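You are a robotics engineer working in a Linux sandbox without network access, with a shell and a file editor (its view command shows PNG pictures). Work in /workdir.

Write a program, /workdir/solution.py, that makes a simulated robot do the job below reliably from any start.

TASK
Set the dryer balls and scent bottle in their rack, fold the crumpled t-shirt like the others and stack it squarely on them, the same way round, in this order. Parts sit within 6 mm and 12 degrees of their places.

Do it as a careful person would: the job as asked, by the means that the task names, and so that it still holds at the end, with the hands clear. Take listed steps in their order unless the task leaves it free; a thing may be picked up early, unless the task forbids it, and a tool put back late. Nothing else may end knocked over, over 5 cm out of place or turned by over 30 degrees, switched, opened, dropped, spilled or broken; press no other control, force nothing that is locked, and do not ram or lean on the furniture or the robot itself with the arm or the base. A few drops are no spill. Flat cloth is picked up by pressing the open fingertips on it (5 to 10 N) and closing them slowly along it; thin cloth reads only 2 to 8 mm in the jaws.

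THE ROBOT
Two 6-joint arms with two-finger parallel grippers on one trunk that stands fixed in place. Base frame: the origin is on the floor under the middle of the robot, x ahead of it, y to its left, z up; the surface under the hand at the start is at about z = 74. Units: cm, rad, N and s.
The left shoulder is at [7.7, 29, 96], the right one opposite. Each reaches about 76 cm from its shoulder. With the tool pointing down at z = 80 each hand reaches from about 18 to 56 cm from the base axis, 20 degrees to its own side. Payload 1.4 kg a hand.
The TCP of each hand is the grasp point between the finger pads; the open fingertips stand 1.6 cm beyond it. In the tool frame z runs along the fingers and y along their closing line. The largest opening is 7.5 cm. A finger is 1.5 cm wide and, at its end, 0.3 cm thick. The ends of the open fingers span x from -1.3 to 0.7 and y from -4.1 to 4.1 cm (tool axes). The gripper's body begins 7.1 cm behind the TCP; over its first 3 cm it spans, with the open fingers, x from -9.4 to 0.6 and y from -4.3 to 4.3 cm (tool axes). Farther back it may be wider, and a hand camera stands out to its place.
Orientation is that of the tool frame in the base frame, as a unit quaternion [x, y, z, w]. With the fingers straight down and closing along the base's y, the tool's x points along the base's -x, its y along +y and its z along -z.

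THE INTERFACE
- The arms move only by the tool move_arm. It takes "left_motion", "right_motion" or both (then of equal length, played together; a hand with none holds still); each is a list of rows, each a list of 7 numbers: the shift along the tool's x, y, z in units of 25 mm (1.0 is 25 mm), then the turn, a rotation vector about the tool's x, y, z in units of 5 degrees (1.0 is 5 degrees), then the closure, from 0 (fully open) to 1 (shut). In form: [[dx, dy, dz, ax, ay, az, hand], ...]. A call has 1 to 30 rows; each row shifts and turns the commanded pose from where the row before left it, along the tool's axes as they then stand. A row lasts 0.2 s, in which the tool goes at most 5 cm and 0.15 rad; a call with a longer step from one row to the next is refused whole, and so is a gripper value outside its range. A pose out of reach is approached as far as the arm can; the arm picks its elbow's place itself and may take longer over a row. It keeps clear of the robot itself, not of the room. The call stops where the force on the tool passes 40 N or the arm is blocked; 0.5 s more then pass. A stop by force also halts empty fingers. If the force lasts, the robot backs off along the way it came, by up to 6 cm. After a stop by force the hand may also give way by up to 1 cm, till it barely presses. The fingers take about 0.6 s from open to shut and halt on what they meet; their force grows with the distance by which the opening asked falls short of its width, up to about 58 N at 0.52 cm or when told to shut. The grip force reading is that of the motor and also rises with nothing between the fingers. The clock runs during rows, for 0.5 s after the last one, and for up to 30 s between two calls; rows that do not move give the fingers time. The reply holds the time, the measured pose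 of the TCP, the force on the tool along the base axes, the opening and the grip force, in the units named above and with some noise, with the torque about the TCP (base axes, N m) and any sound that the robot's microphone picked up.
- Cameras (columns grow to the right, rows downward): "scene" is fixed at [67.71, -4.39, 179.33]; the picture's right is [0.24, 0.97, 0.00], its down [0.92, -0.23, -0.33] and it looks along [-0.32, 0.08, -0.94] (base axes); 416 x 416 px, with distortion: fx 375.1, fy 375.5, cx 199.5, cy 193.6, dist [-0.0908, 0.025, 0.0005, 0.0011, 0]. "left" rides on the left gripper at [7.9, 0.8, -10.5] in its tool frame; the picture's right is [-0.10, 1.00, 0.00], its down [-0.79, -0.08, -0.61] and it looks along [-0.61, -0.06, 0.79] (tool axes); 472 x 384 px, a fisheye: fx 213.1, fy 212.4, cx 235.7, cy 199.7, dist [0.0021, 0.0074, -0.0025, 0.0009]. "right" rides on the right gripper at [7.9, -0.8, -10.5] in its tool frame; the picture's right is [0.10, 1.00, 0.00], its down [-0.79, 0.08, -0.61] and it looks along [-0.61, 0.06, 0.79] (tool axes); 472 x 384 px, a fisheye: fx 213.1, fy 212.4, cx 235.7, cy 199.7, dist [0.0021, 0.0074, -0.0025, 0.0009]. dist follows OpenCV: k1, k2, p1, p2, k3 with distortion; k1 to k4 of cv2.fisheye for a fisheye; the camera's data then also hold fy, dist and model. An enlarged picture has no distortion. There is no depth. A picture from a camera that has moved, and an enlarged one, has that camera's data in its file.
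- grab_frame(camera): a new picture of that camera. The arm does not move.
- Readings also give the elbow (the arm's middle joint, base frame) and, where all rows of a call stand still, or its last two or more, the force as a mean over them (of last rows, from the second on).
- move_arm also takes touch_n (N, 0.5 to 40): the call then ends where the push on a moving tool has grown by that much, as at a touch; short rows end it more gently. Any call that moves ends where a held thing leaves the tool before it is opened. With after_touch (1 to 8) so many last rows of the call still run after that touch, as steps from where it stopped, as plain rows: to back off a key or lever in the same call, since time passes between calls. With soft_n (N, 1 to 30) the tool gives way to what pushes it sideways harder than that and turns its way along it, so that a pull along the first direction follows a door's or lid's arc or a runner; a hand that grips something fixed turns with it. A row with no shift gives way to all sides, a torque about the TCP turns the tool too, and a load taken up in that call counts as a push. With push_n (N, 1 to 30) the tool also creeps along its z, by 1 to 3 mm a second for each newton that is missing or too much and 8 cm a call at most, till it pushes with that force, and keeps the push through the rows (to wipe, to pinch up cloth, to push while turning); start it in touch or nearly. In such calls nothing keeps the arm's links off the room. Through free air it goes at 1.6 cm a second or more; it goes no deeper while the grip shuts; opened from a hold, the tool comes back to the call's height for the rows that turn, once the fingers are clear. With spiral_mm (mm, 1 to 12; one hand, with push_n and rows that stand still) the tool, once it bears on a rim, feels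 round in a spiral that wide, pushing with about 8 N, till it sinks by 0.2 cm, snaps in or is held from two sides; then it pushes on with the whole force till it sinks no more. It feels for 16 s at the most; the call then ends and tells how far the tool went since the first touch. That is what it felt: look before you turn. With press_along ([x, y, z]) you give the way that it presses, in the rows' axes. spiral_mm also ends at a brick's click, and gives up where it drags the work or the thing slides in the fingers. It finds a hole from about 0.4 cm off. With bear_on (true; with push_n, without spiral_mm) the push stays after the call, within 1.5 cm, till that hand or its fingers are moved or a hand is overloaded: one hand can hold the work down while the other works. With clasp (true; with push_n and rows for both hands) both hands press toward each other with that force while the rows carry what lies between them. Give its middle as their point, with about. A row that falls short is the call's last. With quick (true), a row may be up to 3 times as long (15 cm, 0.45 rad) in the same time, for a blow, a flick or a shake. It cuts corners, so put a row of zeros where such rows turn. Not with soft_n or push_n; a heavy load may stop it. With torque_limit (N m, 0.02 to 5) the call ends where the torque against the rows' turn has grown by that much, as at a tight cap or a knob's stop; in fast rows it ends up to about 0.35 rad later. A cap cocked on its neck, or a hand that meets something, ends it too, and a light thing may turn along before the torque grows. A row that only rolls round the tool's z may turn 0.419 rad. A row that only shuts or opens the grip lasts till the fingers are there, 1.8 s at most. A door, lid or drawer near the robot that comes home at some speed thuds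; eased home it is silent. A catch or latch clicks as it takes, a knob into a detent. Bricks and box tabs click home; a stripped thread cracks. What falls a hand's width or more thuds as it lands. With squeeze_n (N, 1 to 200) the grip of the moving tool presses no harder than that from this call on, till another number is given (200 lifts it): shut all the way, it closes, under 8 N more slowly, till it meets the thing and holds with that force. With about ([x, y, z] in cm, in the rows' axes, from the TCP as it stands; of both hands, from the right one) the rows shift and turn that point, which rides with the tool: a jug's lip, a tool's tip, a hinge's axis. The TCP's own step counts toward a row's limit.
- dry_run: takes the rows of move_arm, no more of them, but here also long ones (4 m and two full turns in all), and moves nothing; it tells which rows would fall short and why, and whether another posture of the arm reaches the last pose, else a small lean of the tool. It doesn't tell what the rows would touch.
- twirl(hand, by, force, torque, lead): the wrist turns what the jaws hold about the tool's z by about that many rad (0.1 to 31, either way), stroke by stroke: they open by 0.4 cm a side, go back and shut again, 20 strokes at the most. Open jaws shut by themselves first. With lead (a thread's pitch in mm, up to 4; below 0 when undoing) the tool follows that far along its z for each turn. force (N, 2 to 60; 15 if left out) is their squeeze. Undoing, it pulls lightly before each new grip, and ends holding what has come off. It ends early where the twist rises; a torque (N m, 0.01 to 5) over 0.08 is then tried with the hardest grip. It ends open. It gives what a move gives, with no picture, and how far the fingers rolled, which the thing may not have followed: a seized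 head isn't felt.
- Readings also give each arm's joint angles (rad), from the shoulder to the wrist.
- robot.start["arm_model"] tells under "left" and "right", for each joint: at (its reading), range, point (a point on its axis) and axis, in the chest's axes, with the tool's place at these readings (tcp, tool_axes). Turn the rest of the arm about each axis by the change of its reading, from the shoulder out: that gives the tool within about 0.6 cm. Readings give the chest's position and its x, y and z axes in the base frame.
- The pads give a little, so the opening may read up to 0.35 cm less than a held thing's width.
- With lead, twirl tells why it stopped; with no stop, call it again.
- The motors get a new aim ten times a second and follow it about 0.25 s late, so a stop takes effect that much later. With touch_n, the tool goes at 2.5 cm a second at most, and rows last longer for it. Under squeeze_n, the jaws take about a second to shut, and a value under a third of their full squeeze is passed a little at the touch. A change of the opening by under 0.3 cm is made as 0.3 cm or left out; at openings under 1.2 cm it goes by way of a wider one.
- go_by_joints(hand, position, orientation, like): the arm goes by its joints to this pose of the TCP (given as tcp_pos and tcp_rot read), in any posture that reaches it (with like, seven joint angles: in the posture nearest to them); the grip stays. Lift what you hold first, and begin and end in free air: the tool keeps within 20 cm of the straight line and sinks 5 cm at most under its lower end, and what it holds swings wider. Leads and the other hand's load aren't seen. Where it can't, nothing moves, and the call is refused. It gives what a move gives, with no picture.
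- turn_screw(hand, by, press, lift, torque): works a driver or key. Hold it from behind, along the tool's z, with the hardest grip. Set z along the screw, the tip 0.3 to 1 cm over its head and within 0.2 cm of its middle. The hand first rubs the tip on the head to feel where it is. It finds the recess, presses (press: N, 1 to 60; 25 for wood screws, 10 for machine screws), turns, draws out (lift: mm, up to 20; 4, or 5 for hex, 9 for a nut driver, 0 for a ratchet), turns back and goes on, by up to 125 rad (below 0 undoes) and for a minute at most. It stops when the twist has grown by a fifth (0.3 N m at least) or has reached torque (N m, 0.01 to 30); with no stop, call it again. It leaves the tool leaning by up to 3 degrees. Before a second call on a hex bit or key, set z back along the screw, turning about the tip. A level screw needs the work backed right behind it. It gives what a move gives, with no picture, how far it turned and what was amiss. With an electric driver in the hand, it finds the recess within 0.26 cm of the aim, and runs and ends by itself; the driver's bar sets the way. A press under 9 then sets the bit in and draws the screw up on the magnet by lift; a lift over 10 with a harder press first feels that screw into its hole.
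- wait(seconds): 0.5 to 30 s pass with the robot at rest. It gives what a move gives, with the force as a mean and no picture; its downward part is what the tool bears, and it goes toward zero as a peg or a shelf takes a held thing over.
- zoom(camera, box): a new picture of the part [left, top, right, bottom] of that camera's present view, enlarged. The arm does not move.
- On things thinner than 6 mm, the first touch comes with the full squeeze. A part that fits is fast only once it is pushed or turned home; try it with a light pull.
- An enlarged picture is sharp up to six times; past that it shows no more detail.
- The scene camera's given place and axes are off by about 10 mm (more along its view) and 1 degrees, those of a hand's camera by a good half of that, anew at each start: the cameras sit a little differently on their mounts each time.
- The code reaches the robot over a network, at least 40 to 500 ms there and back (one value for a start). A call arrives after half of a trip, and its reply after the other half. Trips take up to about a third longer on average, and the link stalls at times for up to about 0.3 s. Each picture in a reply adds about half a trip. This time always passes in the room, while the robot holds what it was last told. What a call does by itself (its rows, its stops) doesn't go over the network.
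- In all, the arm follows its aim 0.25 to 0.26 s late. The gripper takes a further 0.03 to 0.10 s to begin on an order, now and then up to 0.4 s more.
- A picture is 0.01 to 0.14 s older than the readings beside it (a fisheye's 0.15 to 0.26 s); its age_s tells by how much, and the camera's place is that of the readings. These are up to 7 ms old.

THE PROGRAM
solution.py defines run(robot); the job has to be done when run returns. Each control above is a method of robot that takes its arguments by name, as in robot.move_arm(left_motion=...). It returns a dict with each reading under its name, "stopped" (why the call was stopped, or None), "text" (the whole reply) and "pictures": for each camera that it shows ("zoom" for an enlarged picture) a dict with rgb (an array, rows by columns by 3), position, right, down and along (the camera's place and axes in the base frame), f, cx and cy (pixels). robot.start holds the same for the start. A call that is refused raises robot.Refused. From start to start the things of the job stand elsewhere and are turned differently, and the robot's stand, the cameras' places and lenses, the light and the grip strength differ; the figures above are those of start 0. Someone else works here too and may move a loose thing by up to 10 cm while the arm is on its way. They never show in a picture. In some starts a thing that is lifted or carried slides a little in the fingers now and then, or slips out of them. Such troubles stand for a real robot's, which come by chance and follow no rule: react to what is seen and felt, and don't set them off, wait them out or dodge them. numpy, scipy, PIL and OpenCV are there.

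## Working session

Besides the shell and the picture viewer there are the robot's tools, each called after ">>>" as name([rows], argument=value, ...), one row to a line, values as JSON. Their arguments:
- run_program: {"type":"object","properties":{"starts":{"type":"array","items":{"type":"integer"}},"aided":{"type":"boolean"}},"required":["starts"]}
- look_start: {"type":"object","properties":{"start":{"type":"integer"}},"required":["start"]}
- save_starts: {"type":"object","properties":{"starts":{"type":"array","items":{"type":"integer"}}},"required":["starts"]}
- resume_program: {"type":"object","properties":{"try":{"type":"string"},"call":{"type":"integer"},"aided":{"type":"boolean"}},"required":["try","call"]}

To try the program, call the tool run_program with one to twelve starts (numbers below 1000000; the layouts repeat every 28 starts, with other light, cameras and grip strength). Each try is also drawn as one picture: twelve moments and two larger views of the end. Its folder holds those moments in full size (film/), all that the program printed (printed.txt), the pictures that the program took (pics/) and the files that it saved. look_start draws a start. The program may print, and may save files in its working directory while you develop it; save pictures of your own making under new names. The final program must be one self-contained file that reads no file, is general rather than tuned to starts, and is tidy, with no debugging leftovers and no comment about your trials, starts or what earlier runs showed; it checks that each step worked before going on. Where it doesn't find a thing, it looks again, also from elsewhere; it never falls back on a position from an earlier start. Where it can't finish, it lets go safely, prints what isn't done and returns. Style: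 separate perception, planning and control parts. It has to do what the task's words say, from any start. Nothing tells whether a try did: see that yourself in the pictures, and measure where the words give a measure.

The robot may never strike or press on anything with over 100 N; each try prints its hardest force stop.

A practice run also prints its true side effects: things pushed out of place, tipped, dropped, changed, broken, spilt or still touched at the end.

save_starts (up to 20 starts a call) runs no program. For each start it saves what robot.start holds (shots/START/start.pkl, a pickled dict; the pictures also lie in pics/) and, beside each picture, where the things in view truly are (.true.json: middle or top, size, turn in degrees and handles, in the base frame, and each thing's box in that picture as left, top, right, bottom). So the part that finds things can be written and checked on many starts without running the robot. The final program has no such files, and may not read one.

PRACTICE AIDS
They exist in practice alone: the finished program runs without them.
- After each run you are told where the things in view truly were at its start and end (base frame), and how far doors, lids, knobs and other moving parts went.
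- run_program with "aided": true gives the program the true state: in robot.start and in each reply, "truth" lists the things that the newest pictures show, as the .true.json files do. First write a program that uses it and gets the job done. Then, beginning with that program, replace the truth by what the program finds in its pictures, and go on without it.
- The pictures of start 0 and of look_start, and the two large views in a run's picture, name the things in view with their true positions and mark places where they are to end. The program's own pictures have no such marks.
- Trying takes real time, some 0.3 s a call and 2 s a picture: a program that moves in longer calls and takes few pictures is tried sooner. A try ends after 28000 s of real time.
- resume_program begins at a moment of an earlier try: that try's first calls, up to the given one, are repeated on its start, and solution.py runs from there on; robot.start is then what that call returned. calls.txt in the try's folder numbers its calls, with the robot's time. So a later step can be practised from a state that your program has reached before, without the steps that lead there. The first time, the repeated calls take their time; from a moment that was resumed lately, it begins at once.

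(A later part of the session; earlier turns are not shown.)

```bash
cd /workdir; cat src/d_plan.py; cat dev/spy.py; cat dev/build.sh; cat dev/ed.py
```

```text
# ----------------------------------------------------------------------------------------------
# Planning
# ----------------------------------------------------------------------------------------------

SAFE_Z = 87.5
PARKING = {"left": ((20.0, 57.0, 96.0), 60.0), "right": ((25.0, -50.0, 96.0), -46.0)}
EXTRA_LEANS = sorted(range(-56, 104, 2), key=abs)
MOST_TILT = 50
TILTS = sorted(range(-40, MOST_TILT, 4), key=abs)
BALL_HOLD = np.array([-0.3, 0.0, 0.3])
BOTTLE_HOLD, BOTTLE_WAIST, BOTTLE_SLANTS = np.array([-0.3, 0.0, 0.0]), 4.0, (14, 8)
FALLEN_HOLD, FALLEN_WAIST = np.array([-0.3, 0.0, 0.8]), 2.6
FINGER_POINTS = np.array([(-1.1, 1.4), (0.5, 1.4), (0.4, -0.5), (-2.6, -0.5), (0.4, -2.5), (-2.0, -2.5), (-4.5, -2.5),
                          (0.4, -5.0), (-3.2, -5.0), (-7.0, -5.0)])

Grip = namedtuple("Grip", "score pose tilt")


def shifted(pose, shift):
    return Pose(pose.pos + shift, pose.rot)


def raised(pose, height):
    return shifted(pose, (0.0, 0.0, height))


def solve(hand, point, hold, margin=0.06):
    """The pose that brings the tool's point hold to a place, with as little lean as the arm needs, or None."""
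    heading = bearing(hand, point)
    for extra in EXTRA_LEANS:
        rot = attitude(heading, extra * unit(heading))
        pose = Pose(point - rot @ hold, rot)
        if reachable(hand, pose, margin):
            return pose
    return None


def easings(leans, turns, dodges):
    """Ways to make a pose easier, the mildest first: strain, more lean outward, less roll, and a step ahead."""
    return sorted((abs(lean) + 1.5 * turn + 12.0 * abs(dodge), lean, turn, dodge)
                  for lean, turn, dodge in itertools.product(leans, turns, dodges))


def eased(hand, point, yaw, lean, hold, ways):
    """The strains and the poses that bring the tool's point hold to a place, eased in these ways."""
    heading = bearing(hand, point)
    out, rolled = unit(heading), math.copysign(1.0, wrap(yaw - heading))
    for strain, extra, turn, dodge in ways:
        rot = attitude(yaw - rolled * turn, lean + extra * out)
        yield strain, Pose(point + (dodge, 0.0, 0.0) - rot @ hold, rot)


FINE_EASINGS = easings(EXTRA_LEANS, range(0, 25, 3), (0.0, 1.0, 2.5, 4.5))


def blend(hand, start, end, shares, polar=False, margin=0.03):
    """Poses between two poses, turning the way that the wrist can; with polar, on an arc round the arm's axis."""
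    (yaw, lean), (end_yaw, end_lean) = yaw_and_lean(start.rot), yaw_and_lean(end.rot)
    heading, end_heading = bearing(hand, start.pos), bearing(hand, end.pos)
    turn = wrap(end_heading - heading) + wrap(end_yaw - end_heading) - wrap(yaw - heading)
    poses = []
    for share in shares:
        point = start.pos + share * (end.pos - start.pos)
        if polar:
            out = (1 - share) * stretch(hand, start.pos) + share * stretch(hand, end.pos)
            point[:2] = arm_base(hand) + out * unit(heading + share * wrap(end_heading - heading))
        ways = eased(hand, point, yaw + share * turn, lean + share * (end_lean - lean), np.zeros(3), FINE_EASINGS)
        poses.append(next((pose for _, pose in ways if reachable(hand, pose, margin)), None))
        if poses[-1] is None:
            raise Trouble(f"the {hand} arm cannot reach {np.round(point)}")
    return poses


def rows_between(poses):
    """The shifts and turns of move_arm that lead through the poses."""
    return np.array([np.append((b.pos - a.pos) @ a.rot / 2.5, Rotation.from_matrix(a.rot.T @ b.rot).as_rotvec(degrees=True) / 5)
                     for a, b in zip(poses, poses[1:])])


def weave(starts, paths, step, margin=0.03):
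    """For each hand its pose at every row; the hands pass the poses of their paths together."""
    tracks = {hand: [starts[hand]] for hand in paths}
    for ends in zip(*paths.values()):
        count = 1
        while True:
            shares = np.arange(1, count + 1) / count
            legs = {hand: blend(hand, tracks[hand][-1], end, shares, margin=margin) for hand, end in zip(paths, ends)}
            rows = np.vstack([rows_between(tracks[hand][-1:] + leg) for hand, leg in legs.items()])
            excess = max(length(rows[:, :3]).max() * 2.5 / step, length(rows[:, 3:]).max() * 5 / 8.2)
            if excess <= 1:
                break
            count = max(count + 1, int(count * min(excess, 2.0 if count > 1 else 60.0)))
            if count > 90 and margin > -0.02:
                return weave(starts, paths, step, margin - 0.03)
            if count > 90:
                raise Trouble("no smooth way for the arm")
        for hand, leg in legs.items():
            tracks[hand] += leg * bool(excess > 0.001)
    return tracks


def route(hand, start, end, height=SAFE_Z, aside=0.0):
    """A path that rises clear of the things on the table, swings round the arm's axis, so far to its own side, and comes down.

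    Close to the robot's stand, the hand first draws away from it."""
    away = np.array([np.clip(23.0 - start.pos[0], 0.0, 4.0) * (start.pos[2] < SAFE_Z - 3.0), 0.0, 0.0])
    above_start, above_end = (raised(pose, max(0.0, height - pose.pos[2])) for pose in (shifted(start, away), end))
    ends = [shifted(pose, (0.0, SIDE[hand] * np.clip(44.0 - SIDE[hand] * pose.pos[1], 0.0, aside), 0.0))
            for pose in (above_start, above_end)]
    swing = blend(hand, *ends, (0.0, 0.25, 0.5, 0.75, 1.0)[int(not aside):], polar=True)
    return [shifted(start, away + 0.2 * (above_start.pos - start.pos - away)), above_start] + swing + [above_end] * bool(aside) + [end]


def least_gap(starts, legs):
    """The least space between the arms while they go from these poses through the legs of paths."""
    poses, gaps = dict(starts), []
    for paths in legs:
        tracks = weave(poses, paths, 4.5)
        for row in zip(*tracks.values()):
            poses.update(zip(tracks, row))
            gaps.append(arm_gap(poses["left"], poses["right"]))
    return min(gaps)


def passage(starts, goals, height=SAFE_Z):
    """The legs of paths that take the hands to their goals clear of each other: together or in turn, straight or round the outside."""
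    enough = min(4.0, *(arm_gap(poses["left"], poses["right"]) - 0.3 for poses in (starts, {**starts, **goals})))
    orders = [[tuple(goals)]] + [[(hand,) for hand in order] for order in itertools.permutations(goals) if len(goals) > 1]
    options = []
    for aside, order in itertools.product((0.0, 7.0), orders):
        try:
            legs = [{hand: route(hand, starts[hand], goals[hand], height, aside) for hand in hands} for hands in order]
            options.append((least_gap(starts, legs), legs))
        except Trouble:
            if not options:
                raise
        if options[-1][0] > enough:
            break
    if len(options) > 1: log('   passage', [round(float(g), 1) for g, _ in options], 'enough %.1f' % enough)  #D
    return max(options, key=first)[1]


def park_pose(hand):
    place, yaw = PARKING[hand]
    return Pose(np.array(place), attitude(yaw))


def lookout(hand, point, distance=15.0):
    """A pose from which the hand's camera has a free view round a point."""
    for extra in range(0, 30, 3):
        pose = solve(hand, np.array(point), (3.0, 0.0, distance + extra), 0.1)
        if pose is not None and pose.pos[2] > SAFE_Z - 1:
            return pose
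    out = unit(bearing(hand, point))
    return Pose(at(arm_base(hand) + 50 * out, 98.0), attitude(bearing(hand, point), 36 * out))


def overlook(hand, point):
    """A pose that holds the hand's camera high and as straight above a point as the arm allows."""
    out, yaw = unit(bearing(hand, point)), bearing(hand, point) - 100.0 * SIDE[hand]
    for back, lean in itertools.product(range(0, 30, 2), range(0, 41, 8)):
        rot = attitude(yaw, lean * out - 9.0 * unit(yaw))
        pose = Pose(point + at(-back * out, 32.0) - rot @ HAND_CAMERA, rot)
        if reachable(hand, pose, 0.1):
            return pose
    return lookout(hand, point, 25.0)


def posts(places, top, radius):
    """Upright obstacles with round tops, as rows of x, y, the height of the top's centre and the radius."""
    places = np.reshape(places, (-1, 2))
    return np.column_stack([places, np.full(len(places), top - radius), np.full(len(places), radius)])


def clearance(pose, opening, obstacles):
    """The least gap between the hand and the obstacles or, but for the fingers, the table."""
    fingers = np.vstack([np.insert(FINGER_POINTS, 1, side * (opening / 2 + 0.25), axis=1) for side in (-1, 1)])
    body, body_radii = (values[1:] for values in hand_balls(pose))
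    points = np.vstack([pose.pos + fingers @ pose.rot.T, body])
    radii = np.append(np.full(len(fingers), 0.3), body_radii + 0.5)
    gaps = np.hypot(length(points[:, None, :2] - obstacles[:, :2]), np.maximum(points[:, 2:] - obstacles[:, 2], 0))
    return min((gaps - radii[:, None] - obstacles[:, 3]).min(initial=9.0), (body[:, 2] - body_radii).min() - TABLE_Z)


def grip_poses(hand, point, hold, yaws, tilts, rise=7.0):
    """For each yaw, the pose with the first of these tilts about the closing line that the arm reaches with ease."""
    out = at(unit(bearing(hand, point)), 0.0)
    for yaw in yaws:
        for tilt in tilts:
            rot = attitude(yaw, tilt * unit(yaw))
            pose = Pose(point - rot @ hold, rot)
            if all(reachable(hand, shifted(pose, s)) for s in (out - (0, 0, 1), -out, (0, 0, rise))):
                yield pose, yaw, tilt
                break


def alike(pose, others):
    """How many of the other poses are much like this one."""
    return sum(length(pose.pos - other.pos) < 3.0 and np.trace(pose.rot.T @ other.rot) > 2.7 for other in others)


def best_grip(hand, point, hold, opening, obstacles, tilts=TILTS, failed=()):
    """The grip at a point that keeps best clear of the obstacles and of failed poses, with little tilt and roll, or None."""
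    heading, grips = bearing(hand, point), []
    for pose, yaw, tilt in grip_poses(hand, point, hold, heading + np.arange(-100, 101, 10), tilts):
        cramped = 0.2 * max(0.0, 4.5 - body_gap(pose)) + 1.2 * max(0.0, finger_overlap(pose, opening) + 1.8)
        ease = -0.02 * abs(tilt) - 0.003 * abs(yaw - heading) - 0.6 * alike(pose, failed) - cramped
        grips.append(Grip(min(clearance(pose, opening, obstacles), 1.6) + ease, pose, tilt))
    return max(grips, key=first, default=None)


def bottle_grips(hand, source, target, obstacles, failed, slants=(0,)):
    """The score and the grips that take the upright bottle from one foot point to another, or None.

    It arrives with one of the slants, rather the first, and the wrist should be able to set it upright there."""
    pairs = []
    for tilt in TILTS:
        take = best_grip(hand, source + BOTTLE_WAIST * UP, BOTTLE_HOLD, 6.0, obstacles, [tilt], failed)
        for slant in slants * bool(take):
            put = tilt + slant <= MOST_TILT and best_grip(hand, target + BOTTLE_WAIST * UP, BOTTLE_HOLD, 4.0, obstacles, [tilt + slant], failed)
            if put:
                yaw = yaw_and_lean(put.pose.rot)[0]
                stiff = sum(not reachable(hand, Pose(put.pose.pos - UP, attitude(yaw, (tilt + more) * unit(yaw))), 0.03)
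                            for more in range(0, slant, 4))
                pairs.append((min(take.score, put.score + 0.02 * slant) - 0.5 * stiff - 0.08 * (slants[0] - slant), take, put))
    return max(pairs, key=first, default=None)


def righting_grips(hand, body, axis, spot, obstacles, failed):
    """The score and the grips that take a fallen bottle by its body and stand it on a spot, or else lay it there crosswise, or None."""
    pairs, crosswise = [], bearing(hand, spot) + np.array([90.0, -90.0])
    for turn, tilt, upright in ((0, -40, 50), (180, 44, -46), *itertools.product((0, 180), (0, 24, -24, 40), [None])):
        if upright:
            put = best_grip(hand, at(spot, TABLE_Z + FALLEN_WAIST), FALLEN_HOLD, 4.0, obstacles, [upright])
        else:
            poses = grip_poses(hand, at(spot, TABLE_Z + 2.0), FALLEN_HOLD, crosswise, [tilt])
            put = next((Grip(min(clearance(pose, 5.0, obstacles), 1.0) - 2.0, pose, tilt) for pose, _, _ in poses), None)
        for pose, _, _ in grip_poses(hand, body, FALLEN_HOLD, [angle_of(axis) + turn], [tilt] * bool(put)):
            score = min(clearance(pose, 5.0, obstacles), 1.0) + put.score - 0.6 * alike(pose, failed)
            pairs.append((score, Grip(score, pose, tilt), put))
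    return max(pairs, key=first, default=None)


def relay_spots(table, obstacles):
    """Free places on the table that both hands reach, the best first."""
    spots = np.moveaxis(np.mgrid[max(table.near + 7, 30):56:2, -20:21:2], 0, -1).reshape(-1, 2)
    room = (length(spots[:, None] - obstacles[:, :2]) - obstacles[:, 3]).min(axis=1)
    cost = np.maximum(np.maximum(stretch("left", spots), stretch("right", spots)), 44) - 4 * np.minimum(room, 8)
    return spots[np.argsort(cost)][:40]




import time, pickle
np.set_printoptions(precision=1, suppress=True, linewidth=200)
_LOG = open('log.txt', 'a'); _S = {'t': 0, 'truth': [], 'n': 0, 'cap': 1300, 'T0': time.time()}
def log(*a): print('%3d %5.1f' % (_S['n'], _S['t']), *a, file=_LOG, flush=True)
def tr(name, p):
    T = [np.array(t['centre']) for t in _S['truth'] if name in t['name']]
    return 'true-seen %s' % (min(T, key=lambda c: length(c - p)) - p) if T else ''
class spy:
    def __init__(s, robot): s.r = robot; s.start = robot.start; s.Refused = robot.Refused
    def __getattr__(s, n):
        def call(**k):
            r = getattr(s.r, n)(**k); _S['n'] += 1; _S['t'] = r.get('time_s', _S['t'])
            if _S['t'] > _S['cap']: raise TimeoutError('cap')
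            if r.get('pictures'): _S['truth'] = r.get('truth', [])
            return r
        return call
_print = print
def print(*a, **k):
    _print(*a, **k)
    if 'file' not in k: log('PRINT', *a)
def keep(view, wood):
    d = {k: v for k, v in vars(view).items() if k not in ('tone', 'lit')}
    if d['tool'] is not None: d['tool'] = tuple(d['tool'])
    pickle.dump((_S['n'], d, wood, _S['truth']), open('views.pkl', 'ab'))
def tb():
    R = [t for t in _S['truth'] if 'rack' in t['name']]; B = [t for t in _S['truth'] if 'bottle' in t['name']]
    if not R or not B: return ''
    c = np.array(B[0]['centre']); s = min((at(Frame(R[0]['centre'], R[0]['yaw'] + k).world(SOCKET), RACK_Z + 3.2) for k in (0, 180)), key=lambda p: length(p - c))
    return 'TRUE middle-socket %s tilt %s' % (c - s, B[0]['tilt'])
def _shirt(): return next((t for t in _S['truth'] if 'lies_open' in t), None)
def _pile(): return max((t for t in _S['truth'] if 'folded' in t['name'] and 'lies_open' not in t), key=lambda t: t['centre'][2], default=None)
def ts():
    t = _shirt()
    return 'TRUE c %s open %.2f neck %s top %.1f wall %.0f' % (np.array(t['centre']), t['lies_open'], np.array(t['neck']), t['top_z'], time.time() - _S['T0']) if t else ''
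def tp(F):
    t = _pile()
    return 'TRUE-seen %s %.1f' % (np.array(t['centre'][:2]) - F.origin, wrap(t['yaw'] + 90 - F.heading)) if t else ''
def te():
    t, p = _shirt(), _pile()
    if not t or not p: return ''
    F = Frame(p['centre'], p['yaw'] + 90)
    return 'ON PILE centre %s neck %s corners %s hem %s' % (F.local(t['centre']), F.local(t['neck']), F.local(t['corners']).ravel(), F.local(t['own_corners'][:2]).ravel())
def lit(x):
    if isinstance(x, Frame): return 'Frame(%r, %r)' % (x.origin.tolist(), x.heading)
    if isinstance(x, np.ndarray): return 'np.array(%r, %r).reshape(%r)' % (x.tolist(), x.dtype.name, x.shape)
    if isinstance(x, np.generic): return repr(x.item())
    if isinstance(x, dict): return '{%s}' % ', '.join('%r: %s' % (k, lit(v)) for k, v in x.items())
    if hasattr(x, '_fields'): return '%s(%s)' % (type(x).__name__, ', '.join(map(lit, x)))
    if isinstance(x, list): return '[%s]' % ', '.join(map(lit, x))
    if isinstance(x, tuple): return '(%s,)' % ', '.join(map(lit, x)) if x else '()'
    return repr(x)
def mark(name, f):
    skip = ('robot', 'reading', 'arms', 'eyes', 'place', 'hands', 'site', 'racking', 'scene_camera', 'chance')
    state = {k: {n: v for n, v in vars(o).items() if n not in skip} for k, o in dict(place=f.place, arms=f.arms, eyes=f.eyes, hands=f.hands, fold=f).items()}
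    open('marks.txt', 'a').write('%s %d %s\n' % (name, _S['n'], lit(state)))
def restore(robot, n, state):
    _S['n'] = n; robot = spy(robot); place = Workplace.__new__(Workplace); arms = place.arms = Arms.__new__(Arms); eyes = place.eyes = Eyes.__new__(Eyes)
    arms.robot = eyes.robot = robot; eyes.arms = arms; arms.reading = robot.wait(seconds=.5); eyes.scene_camera = View(robot.grab_frame(camera='scene')['pictures']['scene'])
    f = Folding(place, Racking(place)); place.bottle_axis, place.bottle_handled = UP, True
    for k, o in dict(place=place, arms=arms, eyes=eyes, hands=f.hands, fold=f).items(): vars(o).update(state[k])
    f.site = Site(place.table, place.rack, place.pile, eyes.scene())
    return f
_run = run
def run(robot):
    try: _run(robot)
    except Exception as e:
        import traceback; t = traceback.extract_tb(e.__traceback__); print('CRASH', repr(e), [(f.name, f.lineno) for f in t[-4:]])
#!/bin/bash
# build.sh [extra dev files]: concatenates the source parts into solution.py
cd /workdir; cat src/*.py $(for f in "$@"; do echo dev/$f; done) > solution.py; python3 -m py_compile solution.py; date
def sub(f,*pairs):
    f='/workdir/src/'+f.replace('.py','')+'.py'; s=open(f).read()
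    for a,b in zip(pairs[::2],pairs[1::2]):
        assert s.count(a)==1,(f,s.count(a),a[:70]); s=s.replace(a,b)
    open(f,'w').write(s)
def between(f,a,b,new):
    f='/workdir/src/'+f.replace('.py','')+'.py'; s=open(f).read(); assert s.count(a)==1,(f,s.count(a),a); i=s.index(a); j=s.index(b,i+1) if b else len(s)
    open(f,'w').write(s[:i]+new+s[j:])
```

```bash
cd /workdir; sed -n 283,332p src/g_job.py; cat dev/mock.py; cat dev/sp.py; cat dev/c.sh; ls runs 2>/dev/null | tail -3; ls | head -30
```

```text
    def sight_hole(self, hand, spot):
        """The hand's view, where it shows a hole of the rack, and the turn that levels it. Follows a rack that has moved."""
        for last_look in (False, True):
            view = self.eyes.hand(hand)
            free = view.screens
            view.screens = free + [(view.tool.pos, view.opening / 2 + 0.6)]
            hole, turn, match = fit_rack(view, self.place.rack, self.place.filled, spot)
            view.screens = free
            if match < .6: log('   rack match %.2f' % match)  #D
            if match > (0.4 if last_look else 0.5):
                return view, hole, turn
            if not last_look:
                pose, before = self.arms.aim[hand], self.place.rack.world(spot)
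                self.place.look_at_rack()
                self.arms.travel({hand: shifted(raised(pose, 1.5), at(self.place.rack.world(spot) - before, 0.0))})
        raise Trouble("the rack is not seen from the hand")

    # The balls

    def choose_ball(self):
        """The hand and the ball that are easiest, the left hand being the one that reaches the rack."""
        options = []
        for hand, (index, ball) in itertools.product(SIDE, enumerate(self.place.balls)):
            grip = best_grip(hand, at(ball, BALL_Z), BALL_HOLD, FULL_OPENING, self.place.obstacles(ball), failed=self.failed)
            if grip:
                doubt = sum(length(ball - other) < 2.0 for other in self.place.false_balls) + (not on_table(self.place.table, ball))
                options.append((grip.score - 0.55 * (hand == "right") - doubt, hand, index, grip))
        if not options:
            raise Trouble("no ball is in reach")
        return max(options, key=first)[1:]

    def take_ball(self, hand, index, grip):
        place, arms = self.place, self.arms
        expected, leeway = place.balls.pop(index), 3.3 + 1.2 * min(len(self.failed), 2)
        self.failed.append(grip.pose)
        arms.park([OTHER[hand]])
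        arms.travel({hand: raised(grip.pose, HOVER)})
        view = self.eyes.hand(hand)
        near = [ball for ball in find_balls(view, place.table, expected, 7.0) if length(ball - expected) < leeway]
        centre, match = fit_ball(view, at(min(near, key=lambda ball: length(ball - expected), default=expected), BALL_Z))
        log('ball', hand, expected, 'tilt', grip.tilt, 'score %.1f' % grip.score, 'seen', centre - at(expected, BALL_Z), '%.2f' % match, len(near), tr('dryer', centre))  #D
        seated = (length(place.rack.world(SEATS[place.filled]) - centre[:2]) < 2.2).any()
        if match < (0.28 if near else 0.6) or length(centre[:2] - expected) > leeway or seated:
            place.false_balls += [expected] * int(not near or seated)
            raise Trouble("the ball is not where it was")
        self.residuals.append(centre[:2] - expected)
        target = centre - arms.pose(hand).rot @ BALL_HOLD
        arms.shift({hand: target + 4.0 * UP - arms.pose(hand).pos})
        arms.settle({hand: target + 4.0 * UP}, 0.4, 2, (1, 1, 0))
        centre, match = fit_ball(self.eyes.hand(hand), centre)
# smoke test of the cloth part with ideal arms and replayed pictures
import sys,os; os.chdir('/tmp'); sys.path.insert(0,'/workdir/dev')
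exec(open("/workdir/dev/lib.py").read())
exec(open('/workdir/dev/spy.py').read().replace("open('log.txt', 'a')","sys.stdout"))
mark=keep=lambda *a:None
RUN='048/0'; line=[l for l in open('/workdir/runs/048_start0/marks.txt') if l.startswith('spread')][0]; state=eval(line.split(' ',2)[2])
class Fake:
    Refused=ValueError
    def __init__(s): s.start=cam.load(0); s.p=dict(state['arms']['aim']); s.o={h:7.5 for h in SIDE}
    def r(s,**k):
        d=dict(stopped=None,time_s=0,text='every',pictures=s.start['pictures'])
        for h,(p,R) in s.p.items(): d.update({h+'_tcp_pos':[p[0],p[1],max(p[2],74-(R@FINGERTIP)[2])],h+'_tcp_rot':Rotation.from_matrix(R).as_quat(),h+'_opening':s.o[h],h+'_ft_force':[0,0,0],h+'_joint angles':[0]*7})
        return d
    def move_arm(s,**k):
        for h in SIDE:
            for row in k.get(h+'_motion',[]):
                assert length(row[:3])<=2 and length(row[3:6])*5<8.6 and len(k[h+'_motion'])<=30
                p,R=s.p[h]; s.p[h]=Pose(p+R@np.array(row[:3])*2.5,R@turn_about(np.radians(5)*np.array(row[3:6]))); s.o[h]=max(.2,7.5*(1-row[6]))
        return s.r()
    def dry_run(s,**k): assert len(k['left_motion'])<=30; return s.r()
    wait=grab_frame=go_by_joints=r
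f=restore(Fake(),0,{k:{n:v for n,v in d.items() if n!='shakes'} for k,d in state.items()})
seq=iter(eval(sys.argv[1]) if len(sys.argv)>1 else [159,187,203,203,218,232,244,257]+[280]*9)
def look():
    n=next(seq); print('LOOK',n); return find_shirt(getview(RUN,n),(48,-8),36,f.place.pile)
f.place.look_at_shirt=look; f.eyes.zoom=lambda *a:getview(RUN,270); f.eyes.hand=lambda h:getview(RUN,303 if f.arms.aim['right'].pos[2]<0 else 277)
f.hands.sight=lambda h,s,spot:spot; f.hands.keep=None; package_faults=lambda *a:{}; f.hands.miss=lambda *a:np.zeros(3); f.place.find_pile=lambda:None; f.place.look_at_pile=lambda *a:True
f.racking.mend=lambda:[]; f.place.overlook_pile=lambda:f.arms.travel({'right':overlook('right',at(f.place.pile.origin,PILE_Z))}); _F=iter([(np.array([2.,-2.]),1.),(np.array([0.,3.]),1.),(np.array([0.,3.]),1.)]); stack_fault=lambda *a:next(_F); ROUNDS=1
t=time.time(); _print(f.run(),time.time()-t)
# sp.py RUN [starts]: the course of the spreading, short
import sys,glob,re
run=sys.argv[1]; want=sys.argv[2:]
for d in sorted(glob.glob(f'/workdir/runs/{run}_start*'),key=lambda d:int(d.split('start')[1])):
    s=d.split('start')[1]
    if want and s not in want: continue
    out=[]; act=''
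    for l in open(d+'/log.txt'):
        m=re.search(r'^(\d+) +([\d.]+) shirt \[.*area (\d+) collar \[.*?\] (-?\d+) ([\d.]+) body \[.*?\] (-?\d+) ([\d.]+) (\w+)',l)
        if m: out.append(f"{act}>{m[3]}/{m[5][1:]}/{m[7][:3]}{'^' if m[8]=='True' else ''}"); act=' '
        elif 'shoulder lay' in l: act+='S'
        elif '  hold ' in l: act+=l.split()[3][:3]+l.split()[4][0].upper()
        elif 'reversal' in l: act+='R'
        elif ' over [' in l: act+=' over'+l.split(']')[1].split()[0]
        elif ' tug ' in l: act+='T'
        elif ' pinch ' in l and 'left' in l and 'right' in l and act[-1:]=='S': act+='p'
        elif 'taut' in l: act+='t'
        elif 'STOP' in l and out: act+='!' if 'force' in l else 'b'
        elif 'PRINT' in l and out:
            t=l.split('PRINT ')[1]
            act+='['+('nocloth' if 'no cloth' in t else 'short' if 'short' in t else 'moved' if 'not lie where' in t else 'stop' if 'stopped' in t else 'reach' if 'reach' in t else t.split(': ')[-1].strip()[:22])+']'
        elif re.search(r'\d strip \[',l) and 'F' not in act: act+=' F%d'%float(l.split()[1])
        elif ' half [' in l: act+=' half'
        elif ' package ' in l: act+=' pkg'
    print('==',s,''.join(out),act)
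#!/bin/bash
# c.sh run/start [pattern to drop] : the cloth part of a log, short
sed -n '/ shirt \[/,$p' /workdir/runs/${1/\//_start}/log.txt | grep -vE "${2:-carried|site|sight|press|miss}" | sed -E 's/array\(//g; s/\]\),/]/g; s/ +/ /g; s/np.float64//g; s/ top [0-9.]+ wall [0-9]+//; s/'"'"'//g' | cut -c1-${3:-190}
061_start27
061_start5
061_start8
__pycache__
dev
pics
runs
shots
solution.py
src
start0
view
```

```bash
cd /workdir; cat dev/t52.py; python dev/t52.py 061 2>&1 | tail -45 | cut -c1-260
```

```text
import re,glob,sys
for f in sorted(glob.glob('/workdir/runs/0[56][0-9]_start*/log.txt')):
    if int(f.split('/')[3][:3])<57: continue
    L=open(f).read().splitlines()
    for i,l in enumerate(L):
        if re.search(r' half \[',l):
            j=next((j for j in range(i+1,min(i+14,len(L))) if "pinch {'left'" in L[j]),None)
            if j is None or any(' half [' in L[k] for k in range(i+1,j)): continue
            p=re.findall(r'array\(\[ *([-\d.]+) *, *([-\d.]+) *\]\), (-?\d+), (-?\d+)',L[j])
            out=[]
            for k in range(j+1,len(L)):
                m=L[k]
                if 'carried' in m or 'PRINT' in m: break
                if 'press' in m: out.append('/'.join(a+'F'+b for a,b in re.findall(r'lag ([-\d.]+) F (-?\d+)',m)))
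                if 'STOP' in m: out.append('STOP')
                if 'shut' in m: out.append(m.split('shut')[1].strip())
            print(f.split('/')[3].replace('_start','/').ljust(7),' '.join('(%s,%s) %s t%s'%q for q in p).ljust(52),' '.join(out))
060/0   (28.9,3.5) 267 t31 (29.8,-10.) 277 t-24              1.0F8/1.0F7 [0.14, 0.24]
060/11  (28.9,-4.1) 253 t38 (26.7,-16.2) 273 t-24            1.3F9/1.1F15 [0.0, 0.23] 1.2F8 [0.22]
060/13  (31.,-14.7) 277 t31 (32.5,-28.7) 277 t-24            4.3F11/1.1F10 1.8F5 1.4F5 [0.2, 0.25]
060/16  (31.8,-16.) 274 t38 (34.1,-29.) 294 t-24             1.9F9/1.1F6 [0.26, 0.16]
060/18  (29.1,-17.) 272 t38 (32.3,-29.4) 292 t-24            2.4F12/1.2F7 [0.17, 0.21]
060/2   (29.,-18.7) 283 t38 (32.7,-30.7) 293 t-24            2.1F9/1.0F9 [0.19, 0.15]
060/20  (26.9,-17.7) 267 t38 (30.1,-29.2) 287 t-31           1.6F7/1.1F8 [0.0, 0.16] 1.6F7 [0.23]
060/22  (27.2,7.5) 266 t38 (29.3,-3.6) 286 t-24              1.5F15/1.1F9 [0.0, 0.1] 1.3F15 [0.2]
060/3   (31.6,2.6) 262 t31 (33.2,-11.1) 282 t-24             1.0F18/1.1F7 STOP [0.17, 0.21]
060/7   (27.8,0.6) 264 t38 (27.8,-12.) 274 t-24              1.0F9/1.2F11 [0.18, 0.18]
060/9   (27.7,4.) 260 t38 (27.7,-8.4) 280 t-24               1.1F12/1.2F15 [0.0, 0.16] 1.0F10 [0.32]
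061/10  (31.,1.1) 260 t38 (30.,-11.6) 270 t-24               STOP
061/10  (30.8,1.) 260 t38 (29.8,-11.8) 270 t-24              1.5F9/2.4F11 [0.22, 0.22]
061/11  (27.7,-0.6) 261 t31 (28.7,-14.8) 281 t-24            1.6F7/1.0F17 [0.09, 0.22] 1.5F4 [0.32]
061/12  (33.3,1.2) 262 t31 (33.4,-12.2) 272 t-24             1.2F6/1.1F11 1.3F8 [0.38, 0.21]
061/15  (33.,-18.5) 274 t31 (37.3,-30.8) 294 t-24            2.8F10/1.2F6 [0.0, 0.2] 1.7F5 1.7F5 [0.25]
061/16  (33.3,-17.5) 271 t31 (35.9,-30.4) 281 t-24           3.0F11/1.2F8 1.7F5 [0.02, 0.22] 1.7F7 [0.26]
061/2   (28.9,-17.7) 277 t31 (32.8,-31.1) 287 t-24           2.6F9/1.0F7 [0.0, 0.25] 1.8F6 [0.4]
061/21  (34.3,5.6) 80 t-24 (34.2,-7.3) 100 t38               1.2F8/1.4F9 [0.0, 0.0] 1.2F8/1.0F6 [0.25, 0.23]
061/25  (26.9,4.6) 259 t38 (27.2,-6.9) 279 t-24              1.1F15/1.0F14 [0.0, 0.05] 1.1F15/1.1F12 STOP [1.98, 1.93] 1.0F12/1.0F6 1.1F22/1.0F19 1.0F18 STOP [2.0, 1.96]
061/25  (24.3,4.5) 69 t-38 (26.1,-7.7) 99 t38                1.1F20/1.2F18 STOP [2.07, 0.67] 0.9F15 [0.0] 1.2F18 [0.0]
061/25  (24.4,4.8) 239 t38 (25.3,-6.5) 289 t-24              1.2F15/1.0F10 STOP [1.7, 0.0] 1.1F10/1.0F10 1.0F13 [0.35, 0.16]
061/25  (36.4,-25.5) 313 t41 (50.1,-28.9) 343 t24            2.9F8/1.3F4 1.6F1/1.5F6 1.7F5/1.2F5 [0.23, 0.0] 1.8F3
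061/25  (35.9,-26.2) 313 t41 (49.6,-29.4) 373 t24            2.9F4/1.3F5 [0.25, 0.0]
061/27  (28.1,-10.7) 263 t31 (28.7,-24.1) 273 t-24           2.7F11/1.1F17 1.3F5 STOP [1.43, 1.5]
061/5   (30.1,-28.6) 300 t38 (36.4,-40.1) 300 t-31           4.5F8/1.4F6 [0.14, 0.22]
061/8   (28.9,-10.4) 272 t38 (31.3,-22.2) 282 t-24           1.9F13/1.0F8 [0.0, 0.0] 1.5F4/1.2F8 [0.0, 0.22] 1.3F8 [0.38]
```

```bash
cd /workdir; python dev/sp.py 061
```

```text
== 2 >333/.30/2.5 heaSp>1175/.08/1.2 Sp>1401/.07/0.6   F318 half pkg over-0.2[Done.]
== 5 >336/.31/2.5 T>427/.28/2.8 heaSp>1233/.05/1.1 Sp>1362/.10/0.5   F529 half pkg over0.5 over6.9[nocloth][nocloth][nocloth][taking the shirt off t][the shirt was not foun][the shirt was not foun][the shirt was not foun][the shirt was not foun][the shirt was not foun][the shirt was not foun][the shirt was not foun][the shirt was not foun][the shirt was not foun][the shirt was not foun][the shirt was not foun][the shirt was not foun][the shirt was not foun][the shirt was not foun][the shirt was not foun][the shirt was not foun][the shirt was not foun][short][the shirt was not foun][CRASH TimeoutError('ca]
== 8 >321/.31/2.6 heaSp>1159/.07/1.2 Sp>1344/.07/0.2   F348 half pkg over-1.6[Done.]
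== 10 >324/.34/2.5 heaSp>1174/.09/1.3 Sp>1246/.12/0.8 Sp>1436/.16/0.5   F373 half![stop] half pkg over-0.8[Done.]
== 11 >336/.33/2.5 heaSp>1170/.14/1.3 Sp>1400/.12/0.3  F355 halfb pkg[size, not square, coll]>412/.32/2.6^ corSp>755/.36/2.3 corLt>1278/.27/0.5 corSp>945/.36/1.9 corSpt>1214/.29/0.6 sidSpt>1171/.41/1.3^ corSpt>932/.06/1.6 SSSR>539/.32/2.7 corSp>1185/.20/0.7^ R>486/.27/2.8 corSp>960/.32/1.9 corL>1388/.31/0.8 yokL>1142/.35/1.3^ corSp>1278/.36/0.7 sidSpt>1370/.11/0.5^ sidSpt>1351/.17/0.4 Sp[short]>1250/.33/0.9  R[CRASH TimeoutError('ca]
== 12 >499/.35/2.9 corL>789/.32/1.8^ corSp[nocloth]>666/.31/2.7 corL[nocloth]>443/.38/2.8 corL>1169/.15/1.2^ sidSp>1098/.19/1.3 Sp>1244/.13/0.7   F590 half pkg over-0.2[1 of the balls not in ]
== 13 >333/.34/2.5 heaSpt>926/.37/1.8 corSp>957/.35/1.6 corL>1325/.27/0.6 sidSp>1146/.12/0.8^ sidSpt>923/.37/1.9 corLt>1070/.32/1.5^ corLt>1148/.22/0.8 yokL>978/.37/1.7^ T>966/.34/1.8^ corL>1095/.40/1.0^ hemL>1164/.35/0.8 yokL>1035/.40/1.5^ corL>1108/.32/0.9 yokL>1023/.49/1.6^ corL>1128/.32/0.8 corLt>1136/.43/0.8^ corL>1104/.34/0.9 yokLt>971/.40/1.6^ corL>1085/.30/1.1 R[it could not be spread]>481/.26/2.8 corLt>1167/.31/1.1^ corSpt>1178/.40/0.6 hipL>1242/.34/0.6 yokL>1206/.42/0.8^ hemLt>1337/.30/0.3 hipL>1238/.34/0.5  yokL[CRASH TimeoutError('ca]
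== 15 >315/.35/2.6 heaSp>1164/.08/1.3 Sp>1390/.11/0.4  F412 half pkg[collar not in the midd]>384/.29/2.5^ corLt>444/.30/2.5 corLt>1043/.41/1.4 corL>1200/.28/1.2^ hemLt>1092/.41/0.9 yokL>1087/.29/1.3^ corL>1172/.30/0.4 yokL>1173/.34/0.9^ hemLt>1271/.35/0.4 R>542/.49/2.6 corL>1019/.25/1.7 corL>1437/.09/0.7^ corL!t>900/.14/2.0 SSSsidSp>1061/.20/1.1^ sidSp>1268/.32/0.9 corSpt>1124/.27/1.0^ corL>1180/.24/1.1  corL[CRASH TimeoutError('ca]
== 16 >328/.33/2.5 heaSp>1221/.09/1.1 Sp>1354/.06/0.5   F374 half pkg over-1.2[Done.]
== 21 >328/.30/2.5 heaSp>1228/.08/1.1 Sp>1416/.07/0.5   F324![stop] half pkg over-0.9[Done.]
== 25 >315/.36/2.6 heaSp>1151/.05/1.2 Sp>1348/.09/0.3  F343 half!![nocloth] half![nocloth] half! pkg[size, collar not in th]>325/.23/2.5^ corLt>370/.34/2.5 corLt>861/.28/1.8 corL>1273/.38/1.1^ hemLt>999/.32/1.5 corLt>955/.39/1.9^ corL>834/.37/1.9 corLt>1060/.24/1.5^ T>1115/.35/1.3^ corL>888/.40/1.8 R>523/.24/2.8 corLt>675/.25/2.4 corSp>999/.12/1.6^ sidSp>1236/.13/1.0   F1082 half half[short][short] half half[CRASH TimeoutError('ca]
== 27 >339/.35/2.5 heaSp>1237/.09/1.2 Sp>1409/.07/0.5  F326 half![nocloth][it does not lie stretc]>567/.38/2.6 corSp>830/.44/1.9^ corL>1215/.29/1.1 R>456/.34/2.5 corL>988/.30/1.6 corSpt>1234/.19/0.7^ sidSpt>1333/.36/0.5 yokL>1195/.33/1.4 corSpt>1215/.24/0.8 R>588/.43/2.5 corL>1315/.26/0.9 sidSp>1338/.15/0.6^ sidSpt>1157/.19/1.1 SSSR>533/.44/2.9 corL>1213/.32/1.0 corLt>1203/.07/0.7^ corLt>948/.32/1.8 corLt>1082/.32/1.4^ R>587/.45/2.7 corSpt>642/.29/2.5 corSpt[it could not be spread]>1005/.13/1.7 Sp>1471/.08/0.7   F1243[CRASH TimeoutError('ca]
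```

```bash
cd /workdir; for s in 25 27 11 10; do echo == $s; grep -n -m1 -A22 ' half \[' runs/061_start$s/log.txt | sed -E 's/array\(//g; s/\]\),/]/g; s/ +/ /g; s/np.float64//g; s/ top [0-9.]+ wall [0-9]+//; s/'"'"'//g' | cut -d- -f2- | cut -c1-200; done
```

```text
== 25
1.1] -0.1 strip 41.3 [ 0.5 5.7 0.8 -5.8]
279 452.4 sight left [55.7 4.5] guess [ 0.1 -0.3 -0. ] offset [0. 0.5 0.1] 1.00
280 452.4 sight right [55.7 -6.8] guess [ 0.5 -0.4 -0. ] offset [ 0.2 -0.3 0.4] 1.00
281 456.1 pinch {left: ([26.9, 4.6] 259, 38, 0.4), right: ([27.2, -6.9] 279, -24, 0.7)}
283 458.1 sight left [26.9 4.6] guess [ 0.2 -0.2 -0. ] offset [ 0.4 1.3 -0.3] 1.00
284 458.1 sight right [27.2 -6.9] guess [ 0.8 0.1 -0. ] offset [ 0. -0.2 -0. ] 0.99
288 464.0 press 1 {left: lag 1.1 F 15, right: lag 1.0 F 14}
289 464.0 miss left [ 0.2 0.6 -0. ] 1.00 z 73.6
290 464.0 miss right [0.3 0.1 0. ] 0.93 z 73.6
291 471.3 shut [0.0, 0.05]
298 478.7 press 2 {left: lag 1.1 F 15, right: lag 1.1 F 12}
299 478.7 miss left [-0.1 0.5 -0. ] 1.00 z 73.6
300 478.7 miss right [-0.6 -0.1 -0. ] 1.00 z 73.6
301 481.2 !! STOP stopped in row 1 (right hand): the force on the tool passed its limit at 40 N (the readings are from after the stop); the commanded pose is now the measured one {left: [28.1, 6.6, 75
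301 481.2 shut [1.98, 1.93]
307 488.0 press 1 {left: lag 1.0 F 12, right: lag 1.0 F 6}
308 488.0 miss left [-2. -0. 0.] 1.00 z 73.8
309 488.0 miss right [-2.3 -1.1 0. ] 0.67 z 74.0
317 497.5 press 2 {left: lag 1.1 F 22, right: lag 1.0 F 19}
318 497.5 miss left [ 0.1 -0.2 0. ] 1.00 z 73.7
319 497.5 miss right [ 0.4 1.6 -0. ] 1.00 z 73.7
325 505.1 press 2 {right: lag 1.0 F 18}
326 505.1 miss right [-0.3 -0.1 -0. ] 0.94 z 73.7
== 27
17.3] 4.0 strip 42.6 [ 1.4 6.5 1.1 -6.9]
298 435.9 sight left [57.1 -8.8] guess [-0.3 0.5 0. ] offset [-0.6 -4.5 0.7] 0.99
299 435.9 sight right [ 58. -22.] guess [-0.2 2.1 -0. ] offset [-0.1 2.6 -0. ] 1.00
300 439.3 pinch {left: ([ 28.1, -10.7] 263, 31, 0.6), right: ([ 28.7, -24.1] 273, -24, 0.6)}
302 441.1 sight left [ 28.1 -10.7] guess [-0.4 -0.4 0. ] offset [-0.3 -1.3 0. ] 0.88
303 441.1 sight right [ 28.7 -24.1] guess [ 0.5 2.2 -0. ] offset [ 0.4 2.3 -0.2] 1.00
309 448.0 press 1 {left: lag 2.7 F 11, right: lag 1.1 F 17}
310 448.0 miss left [-0.1 1.3 -0. ] 1.00 z 75.0
311 448.0 miss right [-0.1 -0.3 0. ] 0.80 z 73.9
318 455.9 press 1 {left: lag 1.3 F 5}
319 455.9 miss left [-0.1 0.2 -0. ] 1.00 z 75.1
320 457.5 !! STOP stopped in row 1 (right hand): the force on the tool passed its limit at 40 N (the readings are from after the stop); the commanded pose is now the measured one {left: [ 28.4, -11.5,
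320 457.5 shut [1.43, 1.5]
321 459.7 carried {left: ([ 0. , 0.2, -1. ] 0.0), right: ([-0.4, 0.2, -0.8] 0.26)}
321 459.7 PRINT Folding the shirt in half: the left hand holds no cloth.
324 463.2 passage [3.9, 4.1] enough 4.0
330 472.7 strip [ 27.1 -17.3] [-12.1 -11.3 -10.6 -9.9 -9.7 -2.1 -2.1] [ 4.8 5.7 6.4 6.4 6.7 -1.1 -1.1] TRUE c [ 37.6 -18. 75.4] open 0.37 neck [ 28.2 -20.9 78.2]
330 472.7 PRINT Folding the shirt anew: it does not lie stretched out.
332 472.7 shirt [ 40.9 -18.9] area 567 collar [ 36.5 -29.1] 101 0.38 body [ 59.7 -15.8] 188 2.64 False TRUE c [ 37.6 -18. 75.4] open 0.37 neck [ 28.2 -20.9 78.2]
333 472.7 gap 15.7 margin 1.7
333 472.7 hold corners short
333 472.7 pinch {left: ([56.7, -9.5] -26, 41, 0.1), right: ([ 21.8, -22.7] -47, -38, 0.2)}
335 480.7 sight left [56.7 -9.5] guess [-0.6 -4.4 0. ] offset [3. 0.8 1. ] 1.00
== 11
7.6] 2.0 strip 42.5 [ 1.5 6.9 2.1 -7.2]
299 473.7 sight left [56.7 0.3] guess [-2.8 -0.1 -0. ] offset [-6.5 4.9 -1. ] 0.89
300 473.7 sight right [ 57.1 -13.7] guess [-1.5 0.4 -0. ] offset [-2.1 -0.3 0.5] 1.00
301 478.1 !! STOP stopped in row 7 (left hand): the arm was blocked; the commanded pose is now the measured one {left: [26.9, 0.2, 86.8] right: [ 28.4, -14.5, 87.4])}
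301 478.1 pinch {left: ([27.7, -0.6] 261, 31, 0.6), right: ([ 28.7, -14.8] 281, -24, 0.7)}
303 480.4 sight left [27.7 -0.6] guess [-3.1 1. -0. ] offset [-0.8 1.9 -0.4] 1.00
304 480.4 sight right [ 28.7 -14.8] guess [-2.1 0. -0. ] offset [-1.3 0.2 0.2] 0.95
309 487.1 press 1 {left: lag 1.6 F 7, right: lag 1.0 F 17}
310 487.1 miss left [ 0.2 -0. -0. ] 1.00 z 73.2
311 487.1 miss right [0.5 0.1 0. ] 0.87 z 74.0
312 491.4 shut [0.09, 0.22]
318 497.8 press 1 {left: lag 1.5 F 4}
319 497.8 miss left [-0.3 0.7 0. ] 0.95 z 73.4
320 500.7 shut [0.32]
321 503.2 carried {left: ([ 0.4, -0.4, 0.1] 0.32), right: ([-0.2, 0. , -0.4] 0.22)}
322 503.2 hem 28.2 aside 1.7 TRUE c [34.1 -6.8 80.1] open 0.34 neck [23. -8.3 92.8]
324 508.2 carried {left: ([ 0.2, -0.9, 1.3] 0.32), right: ([-0.2, 0.7, 0.7] 0.22)}
331 522.2 jut 0.8 duck [-4.5 2.2]
331 522.2 package [45.8 -4.9] 4.5 size [23.2 22.1] fill 0.80 TRUE c [43.5 -4.9 75.6] open 0.27 neck [54.6 -2.8 74.5]
331 522.2 PRINT Folding the shirt anew: size, not square, collar not in the middle.
333 522.2 shirt [45.8 -4.8] area 412 collar [57.6 -2.1] 182 0.32 body [57.9 -2.3] 183 2.65 True TRUE c [43.5 -4.9 75.6] open 0.27 neck [54.6 -2.8 74.5]
334 522.2 gap 8.1 margin 1.3
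334 522.2 hold corners short
== 10
5.7] 0.7 strip 42.9 [ 1.9 6.8 0.8 -5.9]
357 490.3 sight left [59.9 1.3] guess [2.8 1.1 0. ] offset [2.1 0.5 0.6] 1.00
358 490.3 sight right [ 60.1 -11.1] guess [-0.8 1.9 -0. ] offset [-0.3 2.1 0.4] 1.00
359 493.6 pinch {left: ([31. , 1.1] 260, 38, 0.4), right: ([ 30. , -11.6] 270, -24, 0.6)}
361 495.4 sight left [31. 1.1] guess [ 0. -0. 0.] offset [-0.5 -1.9 0.1] 0.85
362 495.4 sight right [ 30. -11.6] guess [ 0.5 2.5 -0. ] offset [-0.3 1.9 0.2] 1.00
368 502.1 !! STOP stopped in row 1 (left hand): the force on the tool passed its limit at 40 N (the readings are from after the stop); the commanded pose is now the measured one {left: [30.2, -0.1, 76
368 502.1 PRINT Folding the shirt in half: the arm was stopped in row 1 (left hand): the force on the tool passed its limit at 40 N (the readings are from after the stop).
374 510.9 strip [28.9 -5.8] [-7.7 -7.8 -7.9 -8.5 -8.6 -8.4 -6.9] [8.5 8.7 8.4 9. 9. 8.1 6.5] TRUE c [49.9 -4. 74.9] open 0.45 neck [30. -4.8 74.2]
374 510.9 width -8.7 9.0
375 510.9 gap 3.1 margin 1.3
375 510.9 half [28.9 -5.8] 0.9 strip 43.0 [ 2. 6.8 0.8 -6. ]
378 520.1 sight left [59.8 1.4] guess [2.1 0.5 0. ] offset [1.9 0.1 0.7] 1.00
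379 520.1 sight right [ 60. -11.3] guess [-0.3 2.1 0. ] offset [-0.3 2.1 0.4] 1.00
380 523.4 pinch {left: ([30.8, 1. ] 260, 38, 0.4), right: ([ 29.8, -11.8] 270, -24, 0.7)}
382 525.2 sight left [30.8 1. ] guess [ 0.2 -0. 0. ] offset [-0. -0.8 0.5] 0.83
383 525.2 sight right [ 29.8 -11.8] guess [ 0.4 2.4 -0. ] offset [-0.2 2.2 0.2] 1.00
387 530.2 press 1 {left: lag 1.5 F 9, right: lag 2.4 F 11}
388 530.2 miss left [-0.7 0.3 -0. ] 1.00 z 74.8
389 530.2 miss right [ 0. -0.4 -0. ] 0.93 z 74.0
390 533.8 shut [0.22, 0.22]
391 536.2 carried {left: ([ 0.2, -0.3, -0.6] 0.22), right: ([ 0.4, -0.6, 0.9] 0.22)}
392 536.2 hem 28.7 aside 1.5 TRUE c [38.8 -3.1 80.1] open 0.33 neck [28.1 -5.7 93. ]
```

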